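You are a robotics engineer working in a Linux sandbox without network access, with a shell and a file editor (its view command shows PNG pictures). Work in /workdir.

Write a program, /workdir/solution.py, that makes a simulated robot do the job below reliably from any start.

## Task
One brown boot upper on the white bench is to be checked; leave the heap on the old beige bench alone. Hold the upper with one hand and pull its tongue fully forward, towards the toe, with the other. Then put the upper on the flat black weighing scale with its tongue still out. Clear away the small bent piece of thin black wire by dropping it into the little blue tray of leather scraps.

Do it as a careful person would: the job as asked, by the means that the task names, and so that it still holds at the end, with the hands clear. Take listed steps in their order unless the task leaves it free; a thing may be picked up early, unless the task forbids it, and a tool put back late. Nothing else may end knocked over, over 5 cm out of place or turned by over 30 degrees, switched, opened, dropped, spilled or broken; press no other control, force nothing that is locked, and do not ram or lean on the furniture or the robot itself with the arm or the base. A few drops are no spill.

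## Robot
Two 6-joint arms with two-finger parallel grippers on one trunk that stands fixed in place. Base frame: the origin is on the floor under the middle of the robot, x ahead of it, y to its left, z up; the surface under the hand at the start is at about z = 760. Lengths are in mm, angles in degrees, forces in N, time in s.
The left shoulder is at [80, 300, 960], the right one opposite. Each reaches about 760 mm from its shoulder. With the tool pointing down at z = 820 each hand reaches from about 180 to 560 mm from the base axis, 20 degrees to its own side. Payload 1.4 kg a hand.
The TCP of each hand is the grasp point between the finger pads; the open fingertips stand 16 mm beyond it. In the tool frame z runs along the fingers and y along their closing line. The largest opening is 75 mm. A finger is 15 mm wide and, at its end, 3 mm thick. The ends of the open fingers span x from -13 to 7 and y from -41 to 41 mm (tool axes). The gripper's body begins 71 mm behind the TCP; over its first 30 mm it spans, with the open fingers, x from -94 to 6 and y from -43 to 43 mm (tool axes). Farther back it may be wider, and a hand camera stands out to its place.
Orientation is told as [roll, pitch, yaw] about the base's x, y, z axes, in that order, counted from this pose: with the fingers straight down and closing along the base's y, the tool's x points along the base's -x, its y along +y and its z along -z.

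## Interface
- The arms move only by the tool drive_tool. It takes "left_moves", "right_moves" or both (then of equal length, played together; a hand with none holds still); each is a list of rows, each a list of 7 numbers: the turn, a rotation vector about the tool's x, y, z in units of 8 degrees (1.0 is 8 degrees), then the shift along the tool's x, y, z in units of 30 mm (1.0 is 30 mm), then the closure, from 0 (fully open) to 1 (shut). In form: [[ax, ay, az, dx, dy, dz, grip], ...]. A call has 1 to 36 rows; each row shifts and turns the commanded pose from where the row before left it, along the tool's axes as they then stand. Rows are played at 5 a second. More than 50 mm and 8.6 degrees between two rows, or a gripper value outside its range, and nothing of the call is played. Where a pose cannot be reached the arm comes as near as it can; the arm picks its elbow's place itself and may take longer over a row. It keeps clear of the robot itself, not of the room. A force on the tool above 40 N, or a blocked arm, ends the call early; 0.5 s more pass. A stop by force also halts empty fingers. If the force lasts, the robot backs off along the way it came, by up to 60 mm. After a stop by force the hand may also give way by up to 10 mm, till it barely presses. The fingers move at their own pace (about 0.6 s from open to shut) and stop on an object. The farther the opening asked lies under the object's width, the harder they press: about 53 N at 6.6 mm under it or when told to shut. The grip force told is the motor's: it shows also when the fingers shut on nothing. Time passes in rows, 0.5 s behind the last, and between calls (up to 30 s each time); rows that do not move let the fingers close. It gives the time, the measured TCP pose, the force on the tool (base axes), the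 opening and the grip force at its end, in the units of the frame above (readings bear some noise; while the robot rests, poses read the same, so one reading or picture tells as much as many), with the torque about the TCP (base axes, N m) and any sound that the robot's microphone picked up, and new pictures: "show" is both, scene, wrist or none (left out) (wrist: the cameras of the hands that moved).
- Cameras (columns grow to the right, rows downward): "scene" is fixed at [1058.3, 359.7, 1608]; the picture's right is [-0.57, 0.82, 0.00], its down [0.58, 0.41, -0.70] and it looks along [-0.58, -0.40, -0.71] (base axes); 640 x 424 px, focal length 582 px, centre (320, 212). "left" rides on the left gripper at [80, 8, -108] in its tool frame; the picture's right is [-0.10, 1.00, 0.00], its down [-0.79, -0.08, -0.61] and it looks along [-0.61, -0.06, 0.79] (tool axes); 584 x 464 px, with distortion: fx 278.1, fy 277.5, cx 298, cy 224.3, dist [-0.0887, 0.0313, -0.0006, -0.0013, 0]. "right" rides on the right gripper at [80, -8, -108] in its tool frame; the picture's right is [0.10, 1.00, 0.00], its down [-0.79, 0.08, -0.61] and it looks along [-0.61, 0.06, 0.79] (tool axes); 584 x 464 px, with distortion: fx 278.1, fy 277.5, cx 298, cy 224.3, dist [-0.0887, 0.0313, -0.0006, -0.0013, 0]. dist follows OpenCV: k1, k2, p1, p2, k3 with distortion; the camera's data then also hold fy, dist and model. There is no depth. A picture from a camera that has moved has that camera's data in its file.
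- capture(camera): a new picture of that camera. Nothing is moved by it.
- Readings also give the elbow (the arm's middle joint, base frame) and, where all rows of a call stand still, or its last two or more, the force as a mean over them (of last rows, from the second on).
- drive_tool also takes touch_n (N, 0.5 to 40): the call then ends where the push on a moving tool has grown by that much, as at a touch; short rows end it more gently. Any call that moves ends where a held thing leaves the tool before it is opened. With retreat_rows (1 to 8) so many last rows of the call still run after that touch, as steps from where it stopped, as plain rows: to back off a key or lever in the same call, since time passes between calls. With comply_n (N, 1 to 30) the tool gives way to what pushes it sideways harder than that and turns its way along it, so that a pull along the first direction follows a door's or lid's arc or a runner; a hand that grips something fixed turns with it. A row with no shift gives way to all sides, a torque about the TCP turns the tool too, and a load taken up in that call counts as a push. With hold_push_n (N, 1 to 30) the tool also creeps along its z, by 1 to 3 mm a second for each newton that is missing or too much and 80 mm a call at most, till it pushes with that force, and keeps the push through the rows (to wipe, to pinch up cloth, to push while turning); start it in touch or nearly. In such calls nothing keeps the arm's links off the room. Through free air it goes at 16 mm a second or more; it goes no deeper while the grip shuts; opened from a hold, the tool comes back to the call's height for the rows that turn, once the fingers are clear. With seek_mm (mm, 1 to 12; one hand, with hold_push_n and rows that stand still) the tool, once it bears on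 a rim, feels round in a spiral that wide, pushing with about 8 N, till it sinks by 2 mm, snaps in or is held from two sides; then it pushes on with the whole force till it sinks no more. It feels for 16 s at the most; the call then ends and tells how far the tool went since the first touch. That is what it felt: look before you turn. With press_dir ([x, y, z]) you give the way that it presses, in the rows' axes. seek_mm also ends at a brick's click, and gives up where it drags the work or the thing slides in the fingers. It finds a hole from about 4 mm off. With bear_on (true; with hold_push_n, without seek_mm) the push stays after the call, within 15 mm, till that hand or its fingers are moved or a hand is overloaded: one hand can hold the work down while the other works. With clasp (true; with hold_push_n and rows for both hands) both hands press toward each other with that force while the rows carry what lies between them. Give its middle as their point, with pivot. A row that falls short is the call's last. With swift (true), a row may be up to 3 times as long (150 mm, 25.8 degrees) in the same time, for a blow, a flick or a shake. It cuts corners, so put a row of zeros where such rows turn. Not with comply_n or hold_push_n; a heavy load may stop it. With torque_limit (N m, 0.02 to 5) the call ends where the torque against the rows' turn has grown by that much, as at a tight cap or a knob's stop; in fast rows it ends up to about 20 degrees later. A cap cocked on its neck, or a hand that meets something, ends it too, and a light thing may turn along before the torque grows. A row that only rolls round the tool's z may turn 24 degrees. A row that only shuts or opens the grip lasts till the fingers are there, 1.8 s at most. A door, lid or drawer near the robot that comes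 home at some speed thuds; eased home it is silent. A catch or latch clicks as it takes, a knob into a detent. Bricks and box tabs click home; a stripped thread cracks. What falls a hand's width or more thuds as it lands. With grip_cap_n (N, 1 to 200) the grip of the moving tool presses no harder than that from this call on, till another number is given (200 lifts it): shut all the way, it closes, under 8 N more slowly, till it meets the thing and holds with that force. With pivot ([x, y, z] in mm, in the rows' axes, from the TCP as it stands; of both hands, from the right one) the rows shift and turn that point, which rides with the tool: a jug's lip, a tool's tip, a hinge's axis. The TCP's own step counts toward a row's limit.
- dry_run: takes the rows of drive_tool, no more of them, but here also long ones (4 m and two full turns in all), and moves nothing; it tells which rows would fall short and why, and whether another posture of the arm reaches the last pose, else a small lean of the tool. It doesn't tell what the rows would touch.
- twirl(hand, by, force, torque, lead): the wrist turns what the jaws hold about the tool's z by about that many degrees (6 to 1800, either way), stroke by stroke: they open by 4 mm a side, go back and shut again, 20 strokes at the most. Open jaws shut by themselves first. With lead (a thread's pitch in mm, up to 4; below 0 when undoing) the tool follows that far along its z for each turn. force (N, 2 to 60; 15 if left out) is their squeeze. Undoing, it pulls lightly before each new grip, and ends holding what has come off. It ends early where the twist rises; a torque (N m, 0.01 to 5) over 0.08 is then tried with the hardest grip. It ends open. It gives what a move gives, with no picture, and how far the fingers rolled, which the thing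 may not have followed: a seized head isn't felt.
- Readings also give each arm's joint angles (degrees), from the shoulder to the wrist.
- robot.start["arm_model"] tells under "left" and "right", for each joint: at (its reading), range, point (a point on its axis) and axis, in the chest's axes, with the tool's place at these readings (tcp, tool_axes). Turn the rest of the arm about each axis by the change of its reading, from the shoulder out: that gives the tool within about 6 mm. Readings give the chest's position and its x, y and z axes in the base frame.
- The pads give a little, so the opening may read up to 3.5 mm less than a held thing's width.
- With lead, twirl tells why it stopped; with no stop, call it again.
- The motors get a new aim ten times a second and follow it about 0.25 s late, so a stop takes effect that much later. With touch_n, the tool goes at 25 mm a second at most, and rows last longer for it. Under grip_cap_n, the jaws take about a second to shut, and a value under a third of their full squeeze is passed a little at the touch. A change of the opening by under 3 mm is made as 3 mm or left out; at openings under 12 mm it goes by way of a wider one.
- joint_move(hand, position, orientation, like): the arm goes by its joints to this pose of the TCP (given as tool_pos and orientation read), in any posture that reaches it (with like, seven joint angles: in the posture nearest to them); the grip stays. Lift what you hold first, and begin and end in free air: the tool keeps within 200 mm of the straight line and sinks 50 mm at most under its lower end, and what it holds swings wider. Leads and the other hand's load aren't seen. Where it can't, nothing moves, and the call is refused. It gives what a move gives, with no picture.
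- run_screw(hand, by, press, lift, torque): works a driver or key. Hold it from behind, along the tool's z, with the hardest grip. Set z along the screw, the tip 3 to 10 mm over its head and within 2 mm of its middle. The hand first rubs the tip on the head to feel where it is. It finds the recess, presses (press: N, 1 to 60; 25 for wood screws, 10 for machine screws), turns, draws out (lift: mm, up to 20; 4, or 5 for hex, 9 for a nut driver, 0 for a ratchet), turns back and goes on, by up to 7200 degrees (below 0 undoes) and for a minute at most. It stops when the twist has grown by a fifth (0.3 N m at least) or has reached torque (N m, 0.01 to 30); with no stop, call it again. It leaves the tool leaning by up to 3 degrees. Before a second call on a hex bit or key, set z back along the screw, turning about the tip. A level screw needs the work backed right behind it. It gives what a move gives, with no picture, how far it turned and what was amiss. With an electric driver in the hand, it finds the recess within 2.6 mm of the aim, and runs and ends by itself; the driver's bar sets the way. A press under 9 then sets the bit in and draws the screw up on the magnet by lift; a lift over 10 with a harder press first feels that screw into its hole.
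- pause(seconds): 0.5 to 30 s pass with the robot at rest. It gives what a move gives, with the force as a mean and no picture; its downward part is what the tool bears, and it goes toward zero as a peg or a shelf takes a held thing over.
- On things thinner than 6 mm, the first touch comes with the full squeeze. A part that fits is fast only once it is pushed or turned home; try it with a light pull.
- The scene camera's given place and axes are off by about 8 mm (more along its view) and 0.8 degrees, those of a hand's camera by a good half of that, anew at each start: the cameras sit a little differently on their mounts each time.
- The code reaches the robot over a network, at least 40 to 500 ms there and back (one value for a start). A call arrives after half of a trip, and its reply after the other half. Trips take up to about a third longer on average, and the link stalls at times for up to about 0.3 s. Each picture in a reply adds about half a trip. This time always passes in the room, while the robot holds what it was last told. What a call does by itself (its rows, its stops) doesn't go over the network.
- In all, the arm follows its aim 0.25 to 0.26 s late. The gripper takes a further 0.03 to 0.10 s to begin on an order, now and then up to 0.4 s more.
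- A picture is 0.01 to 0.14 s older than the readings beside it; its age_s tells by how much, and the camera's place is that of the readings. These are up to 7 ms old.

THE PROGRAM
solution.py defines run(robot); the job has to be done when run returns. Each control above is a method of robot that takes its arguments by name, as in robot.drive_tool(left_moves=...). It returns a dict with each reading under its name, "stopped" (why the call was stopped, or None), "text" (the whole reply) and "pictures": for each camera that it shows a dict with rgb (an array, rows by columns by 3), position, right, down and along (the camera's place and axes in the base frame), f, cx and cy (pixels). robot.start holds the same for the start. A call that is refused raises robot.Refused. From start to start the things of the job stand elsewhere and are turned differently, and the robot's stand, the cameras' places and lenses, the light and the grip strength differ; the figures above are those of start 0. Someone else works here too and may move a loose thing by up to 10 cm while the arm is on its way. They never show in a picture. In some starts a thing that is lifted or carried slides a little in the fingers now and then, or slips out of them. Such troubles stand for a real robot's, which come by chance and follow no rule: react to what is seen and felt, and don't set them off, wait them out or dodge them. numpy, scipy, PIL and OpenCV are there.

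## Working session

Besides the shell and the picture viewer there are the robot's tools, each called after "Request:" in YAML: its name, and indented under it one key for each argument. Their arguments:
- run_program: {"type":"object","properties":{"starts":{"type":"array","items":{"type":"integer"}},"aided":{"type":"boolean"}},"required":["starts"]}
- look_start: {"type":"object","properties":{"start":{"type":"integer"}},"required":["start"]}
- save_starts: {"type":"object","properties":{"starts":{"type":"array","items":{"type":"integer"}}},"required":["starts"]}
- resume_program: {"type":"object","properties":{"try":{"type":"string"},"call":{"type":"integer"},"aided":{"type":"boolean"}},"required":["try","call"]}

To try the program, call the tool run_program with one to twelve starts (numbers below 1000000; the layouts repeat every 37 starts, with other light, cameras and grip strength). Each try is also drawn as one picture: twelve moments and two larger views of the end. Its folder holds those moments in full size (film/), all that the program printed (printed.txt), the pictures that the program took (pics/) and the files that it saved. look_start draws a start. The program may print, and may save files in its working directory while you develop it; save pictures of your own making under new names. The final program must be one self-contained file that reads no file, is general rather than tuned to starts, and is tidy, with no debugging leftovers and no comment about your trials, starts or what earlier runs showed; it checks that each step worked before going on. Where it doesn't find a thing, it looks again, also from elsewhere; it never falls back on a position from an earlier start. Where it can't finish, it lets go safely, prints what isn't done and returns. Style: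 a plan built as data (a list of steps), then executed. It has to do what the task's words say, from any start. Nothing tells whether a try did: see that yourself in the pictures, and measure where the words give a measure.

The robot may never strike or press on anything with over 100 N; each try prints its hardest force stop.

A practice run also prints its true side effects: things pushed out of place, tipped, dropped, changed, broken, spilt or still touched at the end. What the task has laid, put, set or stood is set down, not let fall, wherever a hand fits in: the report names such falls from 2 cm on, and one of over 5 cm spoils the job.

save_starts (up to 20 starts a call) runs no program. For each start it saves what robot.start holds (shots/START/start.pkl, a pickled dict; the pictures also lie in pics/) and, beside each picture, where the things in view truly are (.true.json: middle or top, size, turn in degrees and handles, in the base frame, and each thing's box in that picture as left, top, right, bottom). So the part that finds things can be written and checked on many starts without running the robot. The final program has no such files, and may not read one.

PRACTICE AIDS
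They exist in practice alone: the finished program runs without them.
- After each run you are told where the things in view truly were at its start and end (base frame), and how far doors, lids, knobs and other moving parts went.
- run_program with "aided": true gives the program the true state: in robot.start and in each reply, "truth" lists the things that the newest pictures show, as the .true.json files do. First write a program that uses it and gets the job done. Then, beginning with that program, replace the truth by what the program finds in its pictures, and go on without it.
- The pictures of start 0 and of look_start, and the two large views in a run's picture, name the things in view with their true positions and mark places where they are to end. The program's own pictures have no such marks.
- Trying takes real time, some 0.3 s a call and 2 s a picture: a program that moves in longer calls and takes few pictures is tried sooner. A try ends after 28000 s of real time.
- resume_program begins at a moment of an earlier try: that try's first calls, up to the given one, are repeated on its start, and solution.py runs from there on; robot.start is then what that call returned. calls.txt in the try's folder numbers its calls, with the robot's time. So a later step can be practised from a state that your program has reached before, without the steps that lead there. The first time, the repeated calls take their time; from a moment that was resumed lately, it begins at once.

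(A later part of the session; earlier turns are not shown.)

```bash
cd /workdir; ls; wc -l src/*.py; cat src/a_geometry.py src/b_shapes.py
```

```text
dev
pics
runs
shots
solution.py
src
start0
viz
  227 src/a_geometry.py
  135 src/b_shapes.py
  348 src/c_vision.py
  211 src/d_planning.py
  123 src/e_moving.py
  152 src/f_world.py
  322 src/g_job.py
 1518 total
"""Check one boot upper, put it on the scale and clear the bent wire away.

The left hand holds the upper by its side wall while the right hand swings the tongue forward.
Things are found by fitting their known shapes to the pictures, and every grasp is aimed with
the camera of the hand that makes it. The job is the list PLAN at the end of this file.

Lengths are in mm, angles in degrees. A pose is a 4 x 4 matrix, in the base frame if nothing
else is said. Most geometry functions also take stacks of arguments.
"""
import copy
from collections import namedtuple
from contextlib import contextmanager

import cv2
import numpy as np
from scipy import ndimage
from scipy.interpolate import CubicSpline
from scipy.spatial import cKDTree
from scipy.spatial.transform import Rotation

# ----------------------------------------------------------------------------------------------
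# Geometry
# ----------------------------------------------------------------------------------------------

BENCH = 760.0
FINGERS_DOWN = np.diag([-1.0, 1.0, -1.0])
MIRROR = np.diag([1.0, -1.0, 1.0, 1.0])
inv = np.linalg.inv


def norm(v):
    return np.linalg.norm(v, axis=-1)


def unit(v):
    return v / (norm(v)[..., None] + 1e-9)


def ramp(x, low, high):
    return np.clip((x - low) / (high - low), 0, 1)


def wrap(angle):
    return (angle + 180) % 360 - 180


def vector(*parts):
    return np.stack(np.broadcast_arrays(*parts), -1).astype(float)


def spin(turn):
    """The rotation matrix of a rotation vector."""
    turn = np.asarray(turn, float)
    flat = Rotation.from_rotvec(np.radians(turn.reshape(-1, 3))).as_matrix()
    return flat.reshape(turn.shape + (3,))


def turn_of(rotation):
    return np.degrees(Rotation.from_matrix(rotation).as_rotvec())


def rot(axis, angle):
    return spin(np.multiply.outer(angle, np.eye(3)["xyz".index(axis)]))


def pose(rotation, position):
    result = np.zeros(np.broadcast_shapes(rotation.shape[:-2], np.shape(position)[:-1]) + (4, 4))
    result[..., :3, :3], result[..., :3, 3], result[..., 3, 3] = rotation, position, 1
    return result


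def planar(x, y, yaw, z=BENCH):
    return pose(rot("z", yaw), vector(x, y, z))


def yaw_of(frame):
    return np.degrees(np.arctan2(frame[..., 1, 0], frame[..., 0, 0]))


def about(point, rotation, shift=0):
    """The motion that turns about a point and then shifts."""
    return pose(rotation, point - rotation @ point + shift)


def place(frame, points):
    return points @ np.swapaxes(frame[..., :3, :3], -1, -2) + frame[..., None, :3, 3]


def shifted(frame, shift):
    return pose(frame[..., :3, :3], frame[..., :3, 3] + shift)


def raised(frame, height):
    return shifted(frame, vector(0, 0, height))


def backed(tool, distance):
    return shifted(tool, -distance * tool[..., :3, 2])


def biased(tool, bias):
    """A pose shifted by the first three numbers of a bias and turned on the spot by the others."""
    return pose(spin(bias[3:]) @ tool[..., :3, :3], tool[..., :3, 3] + bias[:3])


def aim(heading, tilt, roll=0):
    """Fingers tilted from straight down towards a heading, then rolled about themselves."""
    return rot("z", heading) @ rot("y", -tilt) @ rot("z", roll) @ FINGERS_DOWN


def gap(a, b):
    """The distance and the angle between two poses."""
    return norm(a[:3, 3] - b[:3, 3]), norm(turn_of(a[:3, :3].T @ b[:3, :3]))


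def between(a, b, count):
    """So many equal steps from pose a to pose b."""
    share = np.arange(1, count + 1)[:, None] / count
    step = inv(a) @ b
    return a @ pose(spin(share * turn_of(step[:3, :3])), share * step[:3, 3])


def grid(*axes):
    return [a.ravel() for a in np.meshgrid(*axes, indexing="ij")]


def box(x, y, z):
    return vector(*grid(x, y, z))


# ----------------------------------------------------------------------------------------------
# The arms
# ----------------------------------------------------------------------------------------------

SIDE = {"left": 1, "right": -1}
UPPER_ARM, FOREARM, WRIST_LINK, ELBOW_STRAIGHT = 264.0, 252.2, 74.0, 13.8
STEADY_SPAN = UPPER_ARM + FOREARM - 15  # farther out, the arm sags and wobbles
WRIST = np.array([-44.0, 0.0, -166.3])  # in the tool frame
JOINT_LOW = np.array([-148, -88, 0, -88, 2, -118])
JOINT_HIGH = np.array([173, 118, 175, 88, 178, 118])
FULL_OPENING = 75.0
PALM = box((-94, 8), (-50, 50), (-101, -73))
CAMERA_BODY = box((68, 110), (-26, 26), (-140, -100))


def finger(width, side):
    """The corners of one finger in the tool frame."""
    tip, root = box((-4, 5), (0, 3), (16,)), box((-90, 7), (0, 24), (-71, -61))
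    return (np.r_[tip, root] + [0, width / 2, 0]) * [1, side, 1]


def arm_base(hand):
    return np.array([60.0, 300.0 * SIDE[hand], 960.0])


def wrist_for(hand, tool):
    """For a tool pose: the arm's heading, the wrist's angles, and where the forearm has to end."""
    wrist = tool[..., :3, :3] @ WRIST + tool[..., :3, 3] - arm_base(hand)
    heading = np.degrees(np.arctan2(wrist[..., 1], wrist[..., 0]))
    m = rot("z", -heading) @ tool[..., :3, :3] @ FINGERS_DOWN
    pitch = np.arctan2(m[..., 0, 2], m[..., 2, 2])
    lean = -np.arcsin(np.clip(m[..., 1, 2], -1, 1))
    roll = np.arctan2(m[..., 1, 0], m[..., 1, 1])
    out = norm(wrist[..., :2]) - 20 + WRIST_LINK * np.sin(pitch)
    return heading, *np.degrees([pitch, lean, roll]), out, wrist[..., 2] + WRIST_LINK * np.cos(pitch)


def joints_for(hand, tool):
    """The joint angles for a tool pose, and how many degrees of margin they leave."""
    heading, pitch, lean, roll, out, up = wrist_for(hand, tool)
    side, span = SIDE[hand], np.hypot(out, up)
    cosine = (span**2 - UPPER_ARM**2 - FOREARM**2) / (2 * UPPER_ARM * FOREARM)
    bend = np.arccos(np.clip(cosine, -1, 1))
    inner = np.arctan2(FOREARM * np.sin(bend), UPPER_ARM + FOREARM * np.cos(bend))
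    shoulder, elbow = np.degrees(np.arctan2(out, up) - inner), np.degrees(bend) + ELBOW_STRAIGHT
    flex = pitch - shoulder - elbow + 180
    joints = vector(-side * heading, shoulder, elbow, flex, 90 + side * lean, side * roll)
    margin = np.minimum(joints - JOINT_LOW, JOINT_HIGH - joints).min(-1)
    return joints, np.minimum(margin, (STEADY_SPAN - span) / 4)


def tool_at(hand, joints):
    """The tool pose for joint angles."""
    side = SIDE[hand]
    swing, shoulder, elbow, flex, lean, roll = np.moveaxis(joints, -1, 0)
    heading, pitch = rot("z", -side * swing), rot("y", flex + shoulder + elbow - 180)
    links = (UPPER_ARM * rot("y", shoulder) + FOREARM * rot("y", shoulder + elbow - ELBOW_STRAIGHT)
             - WRIST_LINK * pitch)[..., 2] + [20, 0, 0]
    wrist = arm_base(hand) + (heading @ links[..., None])[..., 0]
    turn = heading @ pitch @ rot("x", side * (lean - 90)) @ rot("z", side * roll) @ FINGERS_DOWN
    return pose(turn, wrist - turn @ WRIST)


def comfortable(hand, tool, slack=40):
    """A pose, moved in or out till the arm is neither stretched nor has the camera at its base."""
    heading, *_, out, up = wrist_for(hand, tool)
    too_far = np.maximum(out - np.sqrt(np.maximum((STEADY_SPAN - slack)**2 - up**2, 0)), 0)
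    camera = (place(tool, CAMERA_BODY).mean(-2) - arm_base(hand)) * [1, 1, 0]
    too_near = np.maximum(105 - norm(camera), 0)
    return shifted(tool, unit(camera) * too_near[..., None]
                   - rot("z", heading)[..., 0] * too_far[..., None])


def ease(hand, *tools):
    """The least joint margin over some tool poses: below zero, one is out of reach."""
    return np.min([joints_for(hand, tool)[1] for tool in tools], axis=0)


def read_tool(readings, hand):
    turn = Rotation.from_euler("xyz", readings[hand + "_orientation"], degrees=True).as_matrix()
    return pose(turn @ FINGERS_DOWN, readings[hand + "_tool_pos"])


def arm_hulls(readings, hand, with_links):
    """Convex clouds of points that together enclose a hand and, if asked for, its arm."""
    tool, width = read_tool(readings, hand), readings[hand + "_width"]
    hulls = [place(tool, part) for part in (finger(width, 1), finger(width, -1), PALM)]
    if with_links:
        ball = unit(box((-1, 0, 1), (-1, 0, 1), (-1, 0, 1)))
        wrist, elbow = place(tool, WRIST[None]), readings[hand + "_elbow"]
        hulls += [np.r_[arm_base(hand) + 70 * ball, elbow + 60 * ball],
                  np.r_[elbow + 60 * ball, wrist + 85 * ball],
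                  np.r_[wrist + 60 * ball, hulls[-1]],
                  np.r_[wrist + 15 * ball, place(tool, CAMERA_BODY)]]
    return hulls


# ----------------------------------------------------------------------------------------------
# The shapes of the things, each in its own frame with the origin on the surface it stands on
# ----------------------------------------------------------------------------------------------

LIGHT, DARK, BROWN, BLUE, GLOSSY, MIXED = range(6)
Mesh = namedtuple("Mesh", "quads colours")

# The upper, toe towards +x: six rings of 24 points from the welt up to the opening.
BOOT_RINGS = """
    137,7,31 130,30,30 110,48,25 81,52,21 49,52,18 17,50,18 -16,46,19 -49,42,18
    -77,43,18 -102,42,20 -122,35,19 -137,20,18 -142,0,19 -136,-21,19 -121,-36,21 -101,-43,20
    -77,-46,17 -50,-45,14 -18,-45,14 15,-49,14 47,-52,15 80,-48,18 109,-38,21 128,-16,27
    120,5,40 119,26,40 101,45,35 73,51,31 44,51,30 14,50,34 -17,46,40 -48,43,42
    -75,44,40 -100,44,38 -122,35,36 -134,19,36 -139,0,37 -135,-19,36 -121,-34,37 -100,-43,38
    -76,-47,40 -49,-46,40 -19,-46,36 11,-49,31 41,-52,28 70,-50,29 97,-37,34 118,-15,39
    112,4,48 106,23,47 87,38,44 64,45,42 37,44,45 10,47,53 -17,45,61 -44,43,65
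    -71,42,61 -97,39,55 -120,32,53 -132,18,53 -137,1,54 -133,-17,54 -120,-31,53 -99,-41,56
    -73,-45,61 -46,-44,64 -19,-45,60 8,-46,51 34,-48,45 60,-47,43 82,-33,45 101,-14,47
    91,2,50 86,17,48 72,29,48 52,38,52 30,38,58 6,39,67 -18,40,80 -42,42,88
    -69,38,84 -96,35,76 -118,29,71 -129,16,70 -138,1,74 -131,-14,73 -119,-28,74 -97,-36,77
    -71,-40,84 -44,-42,88 -19,-40,80 4,-41,67 27,-40,58 49,-41,55 68,-28,51 83,-12,49
    73,0,52 69,13,53 57,22,54 40,29,60 21,35,71 1,35,83 -18,37,101 -41,37,113
    -68,35,109 -95,32,98 -115,25,90 -127,14,90 -134,0,93 -129,-13,95 -118,-26,95 -97,-33,99
    -70,-35,108 -43,-39,112 -20,-36,101 0,-35,84 20,-36,72 39,-33,64 56,-24,57 67,-11,53
    55,-1,60 52,10,60 42,19,64 28,25,71 11,27,82 -6,29,99 -21,30,124 -41,32,138
    -67,32,133 -92,30,115 -110,22,107 -123,12,109 -128,-1,111 -126,-14,111 -114,-23,109 -96,-29,116
    -70,-31,130 -43,-33,134 -21,-32,121 -4,-29,98 13,-27,84 30,-25,73 44,-20,64 52,-12,61
"""
# Its black panels, as outlines in the cells of its mesh (round, up).
BOOT_PANELS = (
    "0,0 0,9 14,9 21,1 27,0",
    "143,0 143,9 129,8 122,2 101,1 101,0",
    "32,0 42,0 45,6 51,8 59,10 65,16 68,16 71,20 70,22 55,23 55,27 89,27 85,23 74,22 73,19 83,11"
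    " 89,9 95,9 99,6 101,0",
    "45,6 36,15 32,21 32,24 28,27 33,27 33,23 35,21 35,19 42,13 51,8",
    "95,9 101,12 108,18 112,27 115,27 107,14 99,6",
)
# Its tongue when upright: six rows of five points from the root to the tip.
TONGUE_ROWS = """
    47,-19,59 49,-11,60 50,-2,60 49,8,59 46,19,56
    20,-27,68 26,-15,73 28,-1,74 27,13,72 21,27,67
    -6,-36,89 7,-19,92 12,-1,93 9,17,92 -3,34,89
    -22,-44,115 -4,-22,115 2,0,115 -4,21,116 -19,39,116
    -29,-49,144 -10,-23,144 -4,1,143 -10,24,145 -28,45,145
    -24,-41,166 -12,-19,171 -8,1,169 -11,22,172 -23,42,167
"""
TONGUE_ROOT = np.array([40.6, 0.0, 62.0])
TONGUE_TRAVEL = 75.0
SCALE_HEIGHT, TRAY_HEIGHT = 18.0, 35.0
# The corners of the wire, and the directions in which it can face the bench.
WIRE_CORNERS = "-29,-20,-5 -26,0,-9 -7,5,6 15,9,14 22,2,-9 24,-16,-5"
WIRE_RESTS = ((0, 0, -1), (-0.04, 0.95, -0.3), (0.05, -0.6, 0.8))


def table(text):
    return np.array([point.split(",") for point in text.split()], float)


def hinge(angle):
    """The tongue's pose in the boot's frame."""
    return about(TONGUE_ROOT, rot("y", angle))


def smooth(points, count, axis, closed=False):
    """So many equal steps of a spline through a net of points."""
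    if closed:
        points = np.concatenate([points, points.take([0], axis)], axis)
    knots = np.linspace(0, count, points.shape[axis])
    spline = CubicSpline(knots, points, axis, "periodic" if closed else "natural")
    return spline(np.arange(count + 1))


def skin(net, colours):
    """The mesh over a net of points."""
    quads = np.stack([net[:-1, :-1], net[:-1, 1:], net[1:, 1:], net[1:, :-1]], 2)
    return Mesh(quads.reshape(-1, 4, 3), np.broadcast_to(colours, quads.shape[:2]).ravel())


def merged(meshes):
    return Mesh(*map(np.concatenate, zip(*meshes)))


def outline(length, width, radius, height):
    """A closed, rounded rectangle."""
    corners = []
    for k, (sx, sy) in enumerate(((1, 1), (-1, 1), (-1, -1), (1, -1))):
        centre = [sx * (length / 2 - radius), sy * (width / 2 - radius), height]
        corners.append(centre + radius * rot("z", 90 * k + np.arange(0, 91, 30))[..., 0])
    sides = [np.linspace(a[-1], b[0], 7)[1:-1] for a, b in zip(corners, np.roll(corners, -1, 0))]
    return np.concatenate([*(part for pair in zip(corners, sides) for part in pair), corners[0][:1]])


def boot_meshes():
    net = smooth(smooth(table(BOOT_RINGS).reshape(6, 24, 3), 28, 0), 144, 1, closed=True)
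    inside = [net[-1] * [1, k, 1] - [0, 0, depth] for k, depth in ((0.85, 0), (0.7, 12), (0, 25))]
    colours = np.full((31, 144), BROWN, np.uint8)
    colours[28:] = DARK
    for panel in BOOT_PANELS:
        cv2.fillPoly(colours, [table(panel).astype(np.int32)], DARK)
    body = skin(np.concatenate([net, inside]), colours)

    net = smooth(smooth(table(TONGUE_ROWS).reshape(6, 5, 3), 24, 0), 18, 1)
    padding = np.zeros_like(net)
    padding[1:-1, 1:-1] = 3.5 * unit(np.cross(*np.gradient(net, axis=(1, 0))))[1:-1, 1:-1]
    front, back = np.full((24, 18), BROWN), np.full((24, 18), DARK)
    front[16:, 5:12], back[:4] = DARK, MIXED
    return body, merged([skin(net + padding, front), skin((net - padding)[:, ::-1], back)])


def scale_mesh():
    top = [outline(220 * k, 170 * k, 16 * k, SCALE_HEIGHT) for k in np.linspace(1, 0, 8)]
    foot = [outline(190, 145, 14, 1), outline(190, 145, 14, 12), outline(220, 170, 16, 13)]
    return skin(np.array(foot + top), GLOSSY)


def tray_mesh():
    rings = ((88, 118, 10, 0), (89, 119, 10, 18), (90, 120, 11, 35), (85, 115, 9, 35),
             (84, 114, 8, 18), (84, 114, 8, 3), (70, 104, 6, 3), (35, 52, 3, 3), (0, 0, 0, 3))
    colours = np.array([BLUE] * 6 + [MIXED] * 2)[:, None]
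    return skin(np.array([outline(*ring) for ring in rings]), colours)


def halo(length, width, height):
    """The band of bare bench that is seen round a thing."""
    return skin(np.array([outline(length + k, width + k, 20, height) for k in (70, 45, 20)]), LIGHT)


def wire_points(rest):
    """Points along the wire, lying in one of its ways, with its middle over the origin."""
    corners = table(WIRE_CORNERS)
    corners = Rotation.align_vectors([(0, 0, -1)], [rest])[0].apply(corners)
    corners[:, 2] += 1.5 - corners[:, 2].min()
    return np.concatenate([np.linspace(a, b, 9)[1:] for a, b in zip(corners, corners[1:])])
```

```bash
cd /workdir; cat src/c_vision.py src/d_planning.py
```

```text
# ----------------------------------------------------------------------------------------------
# Seeing
#
# A guess about a thing is ten numbers: its x, y and yaw, the angle of its tongue if it has one,
# and the bias of the hand that looks at it (a shift, then a turn about the TCP).
# ----------------------------------------------------------------------------------------------

WORK_AREA = np.array([[280, -420], [950, 420]])
# What a pixel's being light, dark, brown, blue or dim says for each colour of a mesh.
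EVIDENCE = np.array([[0, -0.5, -0.5, -1, -0.5],
                     [-1, 0.6, 0, -1, 0],
                     [-1, 0, 1, -1, 0],
                     [-1, -0.5, 0, 1, 0],
                     [-0.3, -0.3, -1, -1, 1],
                     [-0.2, 0, 1.5, 0.3, 0]], np.float32)
# The ways in which a hand's camera may sit off its given place, and what it sees of a finger.
MOUNT_ERRORS = box(np.arange(-11, 12), np.arange(-11, 12), np.arange(-14, 15, 2))
FINGER_OUTLINE = "-29,0,-19 -17.4,0,1 3,0,17 5,3,17 6,5.4,1 6,9.6,-19"
Sight = namedtuple("Sight", "thing guess quality")


def in_work_area(points):
    return ((points[..., :2] > WORK_AREA[0]) & (points[..., :2] < WORK_AREA[1])).all(-1)


def sample(image, pixels):
    """Interpolated values of an image at a 2-d array of pixels; zero outside it."""
    return cv2.remap(image, np.clip(pixels, -9, 9999).astype(np.float32), None, cv2.INTER_LINEAR)


class View:
    """One picture, sorted into colours, with the robot's own parts masked."""

    def __init__(self, picture, camera, readings, white=None, mount_error=(0, 0, 0)):
        self.name = camera
        self.given = pose(np.c_[picture["right"], picture["down"], picture["along"]],
                          picture["position"])
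        self.frame = self.given @ pose(np.eye(3), mount_error)
        self.focal = np.array([picture["f"], picture.get("fy", picture["f"])], np.float32)
        self.centre = np.array([picture["cx"], picture["cy"]], np.float32)
        self.lens = np.array(picture.get("dist", np.zeros(5)), np.float32)
        self.tool = read_tool(readings, camera) if camera in SIDE else self.frame
        self.width, self.pivot = readings.get(camera + "_width"), self.tool[:3, 3]
        self.size = picture["rgb"].shape[:2]
        self.blurred = {}
        robot = np.any([self.silhouette(hull, 4 if hand == camera else 12) for hand in SIDE
                        for hull in arm_hulls(readings, hand, with_links=hand != camera)], axis=0)
        self.white = self.bench_colour(picture["rgb"], robot) if white is None else white
        self.rgb = cv2.GaussianBlur(picture["rgb"].astype(np.float32), (0, 0), 0.6) / self.white
        red, blue = self.rgb[..., 0], self.rgb[..., 2]
        warmth = (red - blue) / (red + blue + 0.06)
        brown, blue = ramp(warmth, 0.07, 0.2), ramp(-warmth, 0.15, 0.27)
        grey, level = 1 - brown - blue, self.rgb.mean(2)
        dark, dim = grey * ramp(level, 0.46, 0.3), grey * ramp(level, 0.92, 0.35)
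        self.free = (~robot | (grey < 0.1)).astype(np.float32)
        self.colours = np.dstack([grey - dark, dark, brown, blue, dim]) * self.free[..., None]

    def silhouette(self, cloud, slack):
        """The mask of a convex cloud of points, grown by some slack."""
        cloud = (cloud[:, None] + slack * np.r_[np.eye(3), -np.eye(3)]).reshape(-1, 3)
        points, mask = place(inv(self.frame), cloud), np.zeros(self.size, np.uint8)
        if points[:, 2].max() > 20:
            cv2.fillConvexPoly(mask, cv2.convexHull(self.pixels(points).astype(np.int32)), 1)
        return mask > 0

    def without(self, cloud):
        """The same view with something else masked too."""
        view, kept = copy.copy(self), ~self.silhouette(cloud, 8)
        view.free, view.colours, view.blurred = self.free * kept, self.colours * kept[..., None], {}
        return view

    def bench_colour(self, rgb, robot):
        """The colour of the lit bench, in a picture that shows much of it."""
        rows, columns = grid(*(np.arange(0, n, 6) for n in self.size))
        bench = in_work_area(self.on_level(vector(columns, rows), BENCH)) & ~robot[rows, columns]
        values = rgb[rows, columns][bench if bench.sum() > 50 else slice(None)].astype(np.float32)
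        values = values[np.argsort(values.sum(1))]
        return np.median(values[int(0.7 * len(values)):int(0.95 * len(values))], 0) + 1

    def camera(self, bias):
        return about(self.pivot, spin(bias[..., 3:]), bias[..., :3]) @ self.frame

    def pixels(self, points):
        """Where points of the camera's frame show."""
        flat = points[..., :2] / np.maximum(points[..., 2:], 10)
        r2 = np.minimum(flat[..., :1]**2 + flat[..., 1:]**2, 3)
        return flat * (1 + r2 * (self.lens[0] + r2 * self.lens[1])) * self.focal + self.centre

    def rays(self, pixels):
        """The points at depth 1 of the camera's frame that show at these pixels."""
        flat = (pixels - self.centre) / self.focal
        for _ in range(6):
            flat = flat + (pixels - self.pixels(np.c_[flat, np.ones(len(flat))] * 100)) / self.focal
        return np.c_[flat, np.ones(len(flat))]

    def on_level(self, pixels, height):
        rays, eye = self.rays(pixels) @ self.frame[:3, :3].T, self.frame[:3, 3]
        return eye + rays * (height - eye[2]) / np.minimum(rays[:, 2:], -1e-3)

    def finger_votes(self):
        """For each of MOUNT_ERRORS, how well the open fingers' outline then fits the picture."""
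        corners = table(FINGER_OUTLINE) + [0, self.width / 2, 0]
        line = np.concatenate([np.linspace(a, b, 6)[:-1] for a, b in zip(corners, corners[1:])])
        points = place(inv(self.given) @ self.tool, np.array([line, line[::-1] * [1, -1, 1]]))
        out = (unit(np.gradient(self.pixels(points), axis=1))[..., ::-1] * [2, -2]).reshape(-1, 2)
        pixels, level = self.pixels(points.reshape(-1, 3) - MOUNT_ERRORS[:, None]), self.rgb.mean(2)
        step = sample(level, pixels + out) - sample(level, pixels - out)
        return np.sqrt(np.minimum(np.maximum(step, -0.3 * step), 0.4)).mean(1)

    def shows_held_wire(self):
        """Whether something thin and dark sticks out from between the shut fingertips."""
        level = self.rgb.max(2)
        thin = level < 0.6 * cv2.morphologyEx(level, cv2.MORPH_CLOSE, np.ones((13, 13)))
        pieces = ndimage.label(thin & (self.free > 0), np.ones((3, 3)))[0]
        tips = self.silhouette(place(self.tool, box((-4, 5), (-3, 3), (-5, 16))), 9)
        return np.isin(pieces, pieces[tips & (pieces > 0)]).sum() > 45

    def clutter(self):
        """The places of the work area where something other than bare bench shows."""
        rows, columns = np.nonzero((self.free > 0) & ((self.colours[..., LIGHT] < 0.2)
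                                   | (self.rgb[..., 0] - self.rgb[..., 1] > 0.1)))
        spots = self.on_level(vector(columns, rows), BENCH)[:, :2]
        return np.unique(spots[in_work_area(spots)].round(-1), axis=0)

    def map(self, name, blur):
        """The evidence for a mesh colour, or for thin dark lines, blurred by so many pixels."""
        blur = 2**np.round(np.log2(max(blur, 0.5)))
        if (name, blur) not in self.blurred:
            image = self.lines() if name == "lines" else self.colours @ EVIDENCE[name]
            self.blurred[name, blur] = cv2.GaussianBlur(image, (0, 0), blur)
        return self.blurred[name, blur]

    def lines(self):
        """How much darker each pixel is than the bare bench on both sides, a wire's width away."""
        if "lines" not in self.blurred:
            size = 3 + 2 * round(2.2 * self.focal[0] / max(1.2 * (self.frame[2, 3] - BENCH), 150))
            ground = cv2.morphologyEx(self.rgb, cv2.MORPH_CLOSE, np.ones((size, size)))
            level = ground.mean(2) + 0.01
            darker = (1 - (self.rgb + 0.01) / (ground + 0.01)).min(2)
            darker -= cv2.morphologyEx(darker, cv2.MORPH_OPEN, np.ones((size - 1, size - 1)))
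            bare = (level > 0.3) & (np.ptp(ground, axis=2) < 0.2 * level) & (self.free > 0)
            bare = cv2.morphologyEx(bare.astype(np.uint8), cv2.MORPH_OPEN, np.ones((15, 15)))
            thin = np.maximum(darker - 0.03, 0) * cv2.erode(bare, np.ones((3, 3)))
            self.blurred["lines"] = thin / (0.5 + 14 * cv2.GaussianBlur(thin, (0, 0), 1.5 * size))
        return self.blurred["lines"]


class Solid:
    """A thing that is known by its coloured surface."""

    size, leaders, rounds = 200, 6, 7

    def __init__(self, meshes, colour, height, period, around=None):
        self.meshes, self.colour, self.height, self.period = meshes, colour, height, period
        self.patches = []
        for part, mesh in [*enumerate(meshes), *([(0, around)] if around else [])]:
            stride = 1 + 4 * (len(mesh.quads) > 500) + 6 * (len(mesh.quads) > 2000)
            quads, colours = mesh.quads[::stride], mesh.colours[::stride]
            areas = stride * np.cross(quads[:, 2] - quads[:, 0], quads[:, 3] - quads[:, 1]) / 2
            self.patches += [(part, c, quads[colours == c].mean(1), areas[colours == c])
                             for c in np.unique(colours)]

    def parts(self, view, guess, level):
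        """The poses of its parts in the camera's frame."""
        x, y, yaw, angle = np.moveaxis(guess[..., :4], -1, 0)
        body = inv(view.camera(guess[..., 4:])) @ planar(x, y, yaw, level)
        return [body] + [body @ hinge(angle) for _ in self.meshes[1:]]

    def hints(self, view):
        return view.colours[..., self.colour] > 0.7

    def score(self, view, guesses, level, blur):
        """The evidence inside its silhouette, in square pixels, for each guess."""
        total, parts = 0, self.parts(view, guesses, level)
        for part, colour, centres, areas in self.patches:
            eye = inv(parts[part])[:, :3, 3]
            facing = np.maximum(eye @ areas.T - (centres * areas).sum(1), 0).astype(np.float32)
            points = place(parts[part].astype(np.float32), centres.astype(np.float32))
            weight = facing * (points[..., 2] > 30) / np.einsum("ijk,ijk->ij", points, points)**1.5
            total = total + (weight * sample(view.map(colour, blur), view.pixels(points))).sum(1)
        return total * view.focal[0]**2

    def edges(self, view, parts):
        """The visible colour borders: pixels, normals, colours inside and outside, 3-d points."""
        quads = np.concatenate([place(p, mesh.quads) for p, mesh in zip(parts, self.meshes)])
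        centres = quads.mean(1)
        normals = np.cross(quads[:, 2] - quads[:, 0], quads[:, 3] - quads[:, 1])
        drawn = ((normals * centres).sum(1) < 0) & (norm(quads[..., :2]) < 2 * quads[..., 2]).all(1)
        order = np.flatnonzero(drawn)[np.argsort(-norm(centres[drawn]))]
        faces = np.full((2 * view.size[0], 2 * view.size[1]), -1, np.int32)
        for index, corners in zip(order.tolist(), (32 * view.pixels(quads[order]) + 8).astype("i")):
            cv2.fillConvexPoly(faces, corners, index, 8, 4)
        colour = np.append(merged(self.meshes).colours, -1).astype(np.int8)
        depth = np.append(centres[:, 2], np.inf)

        found = [np.zeros((0, 7))]
        for inner in set(colour.tolist()) & {DARK, BROWN, BLUE, GLOSSY}:
            region = (colour[faces] == inner).astype(np.uint8)
            for line in cv2.findContours(region, cv2.RETR_LIST, cv2.CHAIN_APPROX_NONE)[0]:
                if len(line) < 20:
                    continue
                line = ndimage.gaussian_filter1d(line[:, 0].astype(float), 4, 0, mode="wrap")
                out = unit(np.roll(line, -4, 0) - np.roll(line, 4, 0))[::6, ::-1] * [-1, 1]
                across = line[::6] + np.multiply.outer([-5, -3, 3, 5], out)
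                face = ndimage.map_coordinates(faces, across.T[::-1], order=0, cval=-1).T
                outer = colour[face[2]]
                clean = (colour[face] == vector(inner, inner, outer, outer).T).all(0) & (outer < inner)
                front = np.where(depth[face[1]] <= depth[face[2]], face[1], face[2])
                found.append(np.c_[line[::6] / 2 - 0.25, out, 0 * outer + inner, outer, front][clean])
        found = np.concatenate(found)
        found = found[::len(found) // 700 + 1]
        inner, outer, face = found[:, 4:].astype(int).T
        points = view.rays(found[:, :2]) * depth[face, None]
        return found[:, :2], found[:, 2:4], inner, outer, points, face >= len(self.meshes[0].quads)

    @staticmethod
    def match(view, pixels, normals, inner, outer, reach):
        """For each border: how far along its normal it lies in the picture, and how clearly."""
        steps, each = np.arange(-reach - 3, reach + 4), np.arange(len(pixels))
        track = pixels[:, None] + steps[:, None] * normals[:, None]
        colours, free = sample(view.colours, track), sample(view.free, track) > 0.99
        inside = colours[each, :, inner] * free
        outside = np.where(outer[:, None] < 0, 1 - inside, colours[each, :, outer]) * free
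        window = np.array([0.25, 0.35, 0.4, 0, 0, 0, 0])
        clear = (ndimage.correlate1d(inside, window) * ndimage.correlate1d(outside, window[::-1]))
        best = 3 + np.argmax((clear * (1 - 0.35 * abs(steps) / reach))[:, 3:-3], 1)
        near = each[:, None], best[:, None] + np.arange(-2, 3)
        share = (inside[near] / (inside[near] + outside[near] + 1e-3)).sum(1)
        offset = steps[best] + np.clip(share - 2.5, -1.5, 1.5)
        return offset, clear[each, best], free[:, reach:reach + 7].all(1)

    def refine(self, view, guess, level, prior, doubt):
        """Pull its borders onto the picture's. The quality is the share that comes to match."""
        for reach in (18, 10, 5, 3):
            parts = self.parts(view, guess, level)
            pixels, normals, inner, outer, points, hinged = self.edges(view, parts)
            if len(pixels) < 20:
                return Sight(self, guess, 0.0)
            offset, clear, free = self.match(view, pixels, normals, inner, outer, reach)
            trust = clear * (clear > 0.25) * free
            probes = self.parts(view, guess + 0.05 * np.eye(10), level)
            moved = np.where(hinged[:, None], place(probes[-1] @ inv(parts[-1]), points),
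                             place(probes[0] @ inv(parts[0]), points))
            slope = ((view.pixels(moved) - view.pixels(points)) * normals).sum(2).T / 0.05
            step = np.zeros(10)
            for tolerance in np.geomspace(0.7 * reach, max(1, reach / 5), 6):
                miss = slope @ step - offset
                weight = trust / (1 + (miss / tolerance)**2)**2 / max(2, tolerance)**2 / 2
                step -= np.linalg.solve(slope.T @ (slope * weight[:, None]) + np.diag(doubt**-2.0),
                                        slope.T @ (weight * miss) + (guess + step - prior) / doubt**2)
            guess = guess + step
        matched = (abs(slope @ step - offset) < 2) & (trust > 0)
        return Sight(self, guess, matched.sum() / (free.sum() + 20))
< truncated lines 254-270 >
...frames = inv(view.camera(guesses[:, 4:])) @ planar(x, y, yaw, level)
        return view.pixels(place(frames, self.points))

    def score(self, view, guesses, level, blur):
        """How dark its five stretches are, the palest counting most."""
        dark = np.sqrt(sample(view.map("lines", blur), self.track(view, guesses, level)))
        return dark.mean(1) + dark.reshape(-1, 5, 8).mean(2).min(1)

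    def refine(self, view, guess, level, prior, doubt):
        """The quality is the share of it that is dark, times the share of the dark that it covers."""
        track = self.track(view, guess[None], level)
        dark = sample(view.map("lines", 0), track)[0]
        line = cv2.polylines(np.zeros(view.size, np.uint8), track.round().astype("i"), False, 1)
        distance = cv2.distanceTransform(1 - line, cv2.DIST_L2, 3)
        energy = view.map("lines", 0)**2
        covered = energy[distance < 2.5].sum() / (energy[distance < 4 + line.sum() / 7].sum() + 1e-3)
        return Sight(self, guess, ramp(dark, 0.02, max(0.12, 0.6 * np.median(dark))).mean() * covered)


SHAPES = {
    "boot": [Solid(boot_meshes(), BROWN, 75.0, 360)],
    "scale": [Solid([scale_mesh()], GLOSSY, SCALE_HEIGHT, 180, halo(220, 170, SCALE_HEIGHT))],
    "tray": [Solid([tray_mesh()], BLUE, 20.0, 180, halo(90, 120, TRAY_HEIGHT))],
    "wire": [Wire(rest) for rest in WIRE_RESTS],
}


def best_fit(view, thing, starts, level, prior, doubt, chance):
    """Climb from the most promising of many first guesses and return the best sight."""
    distance = np.hypot(np.median(norm(starts[:, :2] - view.frame[:2, 3])), view.frame[2, 3] - level)
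    grain = thing.size / 200 * view.focal[0] / distance

    def rate(guesses, blur):
        score = thing.score(view, guesses, level, blur * grain)
        return score - 0.004 * abs(score).max() * (((guesses - prior) / doubt)**2).sum(1)

    def shortlist(guesses, blur, count):
        guesses, chosen = guesses[np.argsort(-rate(guesses, blur))], []
        while len(guesses) and len(chosen) < count:
            chosen.append(guesses[0])
            apart = guesses - guesses[0]
            turned = abs((apart[:, 2] + 35) % thing.period - 35) > 35
            guesses = guesses[(norm(apart[:, :2]) > 35) | turned]
        return np.array(chosen)

    leaders = shortlist(starts, 10, thing.leaders)
    steps = np.minimum(doubt, [thing.size / 10, thing.size / 10, 12, 12, 8, 8, 8, 2.5, 2.5, 2.5])
    spread = np.tile(np.diag(steps), (len(leaders), 1, 1))
    for blur in np.geomspace(8, 2, thing.rounds):
        tries = leaders[:, None] + chance.standard_normal((len(leaders), 120, len(spread[0]))) @ spread
        scores = rate(tries.reshape(-1, 10), blur).reshape(len(leaders), -1)
        elite = np.take_along_axis(tries, np.argsort(-scores)[:, :16, None], 1)
        change = np.concatenate([0.21 * (elite - leaders[:, None]), 0.5 * spread], 1)
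        leaders, spread = elite.mean(1), np.linalg.qr(change, mode="r")
    finalists = shortlist(leaders, 2, thing.leaders // 2)
    return max((thing.refine(view, guess, level, prior, doubt) for guess in finalists),
               key=lambda sight: sight.quality)


def search(view, name, level, prior, doubt, anywhere, chance):
    """The likely sights of a thing, near the prior guess or anywhere in the work area."""
    sights = [Sight(None, prior, 0.0)]
    for thing in SHAPES[name]:
        count = 500 * thing.leaders
        starts = prior + doubt * chance.standard_normal((count, 10)) * chance.random((count, 1))
        if anywhere:
            spots = view.on_level(np.argwhere(thing.hints(view))[:, ::-1], level + thing.height)
            spots = np.unique(spots[in_work_area(spots), :2].round(-1), axis=0)
            if not len(spots):
                continue
            starts = np.tile(prior, (2 * count, 1))
            starts[:, :2] = chance.choice(spots, 2 * count) + chance.normal(0, 8, (2 * count, 2))
            starts[:, 2] = chance.uniform(-180, 180, 2 * count)
        else:
            sights.append(thing.refine(view, prior, level, prior, doubt))
        sights.append(best_fit(view, thing, starts, level, prior, doubt, chance))
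    return sights


# ----------------------------------------------------------------------------------------------
# Choosing grips and places
# ----------------------------------------------------------------------------------------------

Grip = namedtuple("Grip", "hand tool")  # the tool's pose in the frame of what it takes
Obstacle = namedtuple("Obstacle", "points height")
Move = namedtuple("Move", "grip path cost")  # the path is the poses of the upper

WALL_LEAN = rot("x", 6)
# The left side wall from behind: this leaves the tongue free and reaches the scale.
HOLDS = [Grip("left", pose(WALL_LEAN @ aim(5, tilt), [-72, 32.5, 115])) for tilt in (58, 62, 54)]
# Either side wall with either hand, only to turn the upper.
TURNS = [Grip(hand, flip @ pose(WALL_LEAN @ aim(5, tilt, roll), [x, y, 115]) @ flip)
         for hand in SIDE for flip in (np.eye(4), MIRROR)
         for tilt, roll, x, y in ((25, 0, -72, 32), (38, 0, -72, 32), (50, 0, -72, 32),
                                  (62, 0, -72, 32), (0, 180, -72, 32), (-18, 180, -72, 31),
                                  (-31, 180, -79, 29))]
# The tongue from its right edge.
PULLS = [Grip("right", pose(aim(75, tilt), [-8, -15, 152])) for tilt in (70, 62, 78)]
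# Shut fingertips on the root of the tongue: drawn back, they catch in the upper's throat.
THROAT = planar(55, 0, 0, 0)
HOOKS = [Grip(hand, backed(pose(aim(heading, tilt), [40, 0, 70]), 16))
         for tilt in (48, 55) for heading in (180, 160, 200, 140, 220) for hand in SIDE]
# Where the upper may be stood on the bench.
SPOTS = planar(*grid(np.arange(400, 661, 20), np.arange(-160, 161, 20), np.arange(-180, 180, 10)))
PARKED = {hand: pose(aim(0, 10), [280, 340 * side, 1010]) for hand, side in SIDE.items()}
# Where the right hand looks from; the left hand looks from the mirrored poses.
LOOKOUTS = [pose(aim(heading, tilt), place_) for heading, tilt, place_ in (
    (10, 25, [320, -170, 1030]), (30, 10, [400, -20, 1040]), (0, 35, [500, -230, 1020]))]

FINGERTIP, PINCH_POINT = np.array([4.0, 0.0, 17.0]), np.array([-3.0, 0.0, 3.0])
HAND_BULK = np.r_[PALM, CAMERA_BODY, box((-60, 6), (-30, 30), (-40,))]
STAND_OFF, TRAVEL_HEIGHT, LIFT = 75.0, BENCH + 215, 26.0
TURN_ON_SCALE = -20.0  # keeps the heel off the tare button and the toe off the counter


def hover(hand, tool):
    """Where a hand waits, higher than the upper, before it goes in to this pose."""
    tool = backed(tool, 110)
    return comfortable(hand, raised(tool, np.maximum(TRAVEL_HEIGHT - tool[..., 2, 3], 0)))


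def strain(margin):
    """The cost of a joint margin."""
    return np.where(margin < 2, np.inf, (np.maximum(15 - margin, 0) / 8)**2)


def grip_cost(grip, boot):
    tool = boot @ grip.tool
    on_the_way = ease(grip.hand, backed(tool, STAND_OFF), hover(grip.hand, tool))
    return strain(np.minimum(ease(grip.hand, tool, raised(tool, LIFT)), on_the_way + 4))


def spot_grip_cost(grip, known={}):
    if id(grip) not in known:
        known[id(grip)] = grip_cost(grip, SPOTS)
    return known[id(grip)]


def pull_cost(grip, boot):
    swing = [boot @ hinge(angle) @ grip.tool for angle in (0, 40, TONGUE_TRAVEL + 6)]
    on_the_way = ease(grip.hand, hover(grip.hand, swing[0]), hover(grip.hand, swing[-1]))
    return strain(np.minimum(ease(grip.hand, *swing), on_the_way + 4))


def cheapest(options, cost):
    """The option that costs least, the earlier ones preferred; None if none will do."""
    costs = [cost(option) + 0.1 * rank for rank, option in enumerate(options)]
    return options[np.argmin(costs)] if np.isfinite(costs).any() else None


def clearance(points, boots):
    """The distance from the nearest of some points on the bench to each footprint of the upper."""
    if not len(points):
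        return np.full(boots.shape[:-2], np.inf)
    spine = place(boots, box(np.linspace(-92, 90, 7), (0,), (0,)))[..., :2]
    return cKDTree(points[:, :2]).query(spine)[0].min(-1) - 57


def crowding(boots, obstacles, clutter):
    """The cost of the upper standing so, near the other things or on anything else."""
    room = clearance(np.concatenate([o.points for o in obstacles]), boots)
    cost = np.where(room < 10, np.inf, (np.maximum(50 - room, 0) / 15)**2)
    return cost + 4 * ramp(clearance(clutter, boots), 25, -15)


def working_cost(boots):
    """The cost of pulling the tongue of an upper that stands so."""
    return np.min([pull_cost(grip, boots) for grip in PULLS], axis=0)


def carry_path(grip, start, end, obstacles):
    """The upper's poses as it is carried, low but clear of things, to its end pose."""
    turn, share, paths = wrap(yaw_of(end) - yaw_of(start)), np.linspace(0, 1, 17), []
    first, last = (start @ grip.tool)[:3, 3], (end @ grip.tool)[:3, 3]
    for swing in (turn, turn - 360 * np.sign(turn)):
        boots = pose(rot("z", share * swing) @ (start @ grip.tool)[:3, :3],
                     first + share[:, None] * (last - first)) @ inv(grip.tool)
        floor = np.max([0 * share] + [o.height * (clearance(o.points, boots) < 20)
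                                      for o in obstacles], axis=0)
        floor = BENCH + ndimage.maximum_filter1d(floor, 3)
        paths.append(np.r_[raised(boots, floor + LIFT - boots[:, 2, 3])[1:], [end]])
    return max(paths, key=lambda boots: min(ease(grip.hand, boots @ grip.tool).min(), -5))


def best_move(grips, grip_costs, boot, spot_costs, obstacles):
    """The cheapest way to carry the upper to one of SPOTS, or None."""
    way = norm(SPOTS[:, :2, 3] - boot[:2, 3]) / 200 + abs(wrap(yaw_of(SPOTS) - yaw_of(boot))) / 120
    costs = np.array([cost + spot_grip_cost(grip) + spot_costs + way
                      for grip, cost in zip(grips, grip_costs)])
    for g, s in zip(*np.unravel_index(np.argsort(costs, axis=None)[:300], costs.shape)):
        if np.isfinite(costs[g, s]):
            path = carry_path(grips[g], boot, SPOTS[s], obstacles)
            if ease(grips[g].hand, path[2:] @ grips[g].tool).min() > 1:
                return Move(grips[g], path, costs[g, s])
    return None


def turning_costs(obstacles, clutter):
    """What is left to do if the upper is turned onto each of SPOTS, for the left hand to hold."""
    standing = crowding(SPOTS, obstacles, clutter)
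    once = standing + spot_grip_cost(HOLDS[0]) + np.minimum(working_cost(SPOTS), 2)
    again = np.min([cost + (cost + once).min() for cost in map(spot_grip_cost, TURNS)], axis=0)
    return np.minimum(once, standing + 5 + again)


def best_turn(grips, boot, spot_costs, obstacles):
    costs = [grip_cost(grip, boot) for grip in grips]
    return best_move(grips, costs, boot, spot_costs, obstacles) if np.isfinite(costs).any() else None


def tow_paths(boot):
    """The upper's poses along straight pulls at its throat, as it swings in behind the hand."""
    askew, length = grid(np.arange(-40, 41, 10), np.arange(40, 421, 20))
    way = np.linspace(0, 1, 9) * length[:, None]
    lag = 2 * np.arctan(np.tan(np.radians(askew[:, None]) / 2) * np.exp(-way / 175))
    pulls = boot @ THROAT @ planar(0, 0, askew[:, None], 0)
    return pulls @ planar(way, 0, -np.degrees(lag), 0) @ inv(THROAT)


def best_tow(hooks, boot, spot_costs, obstacles, clutter):
    """The cheapest way to draw the upper to where a hand can turn it, or None."""
    paths = tow_paths(boot)
    paths = paths[paths[:, -1, 0, 3] > SPOTS[:, 0, 3].min() - 10]
    if not (hooks and len(paths)):
        return None
    short = paths[:, -1] @ planar(-15, 0, 0, 0)
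    hook_costs = np.array([grip_cost(hook, boot) + strain(ease(hook.hand, paths @ hook.tool).min(1))
                           + 0.02 * rank for rank, hook in enumerate(hooks)])
    costs = (hook_costs.min(0) + np.minimum(crowding(paths[:, 2:], obstacles, clutter).max(1), 30)
             + norm(paths[:, -1, :2, 3] - boot[:2, 3]) / 200)
    grasping = np.min([grip_cost(grip, short) for grip in TURNS], axis=0)
    moves = []
    for k in np.argsort(costs + grasping)[:12]:
        turn = np.isfinite(costs[k]) and best_turn(TURNS, short[k], spot_costs, obstacles)
        if turn:
            moves.append(Move(hooks[np.argmin(hook_costs[:, k])], paths[k], 2 + costs[k] + turn.cost))
    return min(moves, key=lambda move: move.cost, default=None)


def scrape(tools, obstacles):
    """The cost of the hand's bulk coming close to the bench or to things on it."""
    bulk = place(tools, HAND_BULK)
    room = bulk[..., 2] - BENCH
    for obstacle in obstacles:
        beside = cKDTree(obstacle.points[:, :2]).query(bulk[..., :2])[0] - 10
        room = np.minimum(room, np.maximum(beside, bulk[..., 2] - BENCH - obstacle.height))
    return (np.maximum(25 - room.min(-1), 0) / 8)**2


def pinch_at(rotation, point):
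    """The tool's pose with its pinch point over a point and its fingertip at that point's height."""
    offset = rotation @ PINCH_POINT
    offset[..., 2] = (rotation @ FINGERTIP)[..., 2]
    return pose(rotation, point - offset)


def best_wire_grip(wire, middle, obstacles, bias):
    """The right hand's grip across the middle of the wire, or None."""
    heading, tilt, roll = grid(np.arange(-90, 121, 10), np.arange(0, 51, 10), np.arange(-90, 91, 10))
    tools = pinch_at(aim(heading, tilt, roll), place(wire, middle[None])[0])
    closing = tools[:, :3, 1] @ wire[:3, :3]
    askew = np.degrees(np.arcsin(abs(closing @ unit(np.array([1, 0.15, 0])))))
    slope = np.degrees(np.arcsin(abs(closing[:, 2])))
    costs = (strain(ease("right", biased(tools, -bias), hover("right", tools)))
             + scrape(tools, obstacles) + (askew / 12)**2 + (slope / 10)**2 + ((tilt - 15) / 25)**2)
    return Grip("right", inv(wire) @ tools[np.argmin(costs)]) if np.isfinite(costs.min()) else None


def heading_to(point):
    out = point - arm_base("right")
    return np.degrees(np.arctan2(out[1], out[0]))


def tray_lookout(tray):
    """Where the right hand has the tray in the middle of its picture."""
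    tilt, distance = grid(np.arange(35, 61, 5), np.arange(120, 251, 20))
    turns = aim(heading_to(tray[:3, 3]), tilt)
    tools = pose(turns, tray[:3, 3] + [0, 0, TRAY_HEIGHT + 15] - distance[:, None] * turns[..., 2])
    return tools[np.argmin(strain(ease("right", tools)) + distance / 50 + tilt / 100)]


def best_drop(tray, obstacles, bias):
    """The right tool's pose in the tray's frame to let the wire go low over it, or None."""
    heading = heading_to(tray[:3, 3])
    tilt, short, height = grid(np.arange(30, 86, 5), np.arange(0, 31, 6), np.arange(42, 110, 6))
    points = tray[:3, 3] + vector(-short, 0, height) @ rot("z", heading).T
    tools = pinch_at(aim(heading, tilt), points)
    costs = (strain(ease("right", biased(tools, -bias)) + 5) + scrape(tools, obstacles)
             + (short / 12)**2 + (height / 40)**2 + tilt / 100)
    return Grip("right", inv(tray) @ tools[np.argmin(costs)]) if np.isfinite(costs.min()) else None
```

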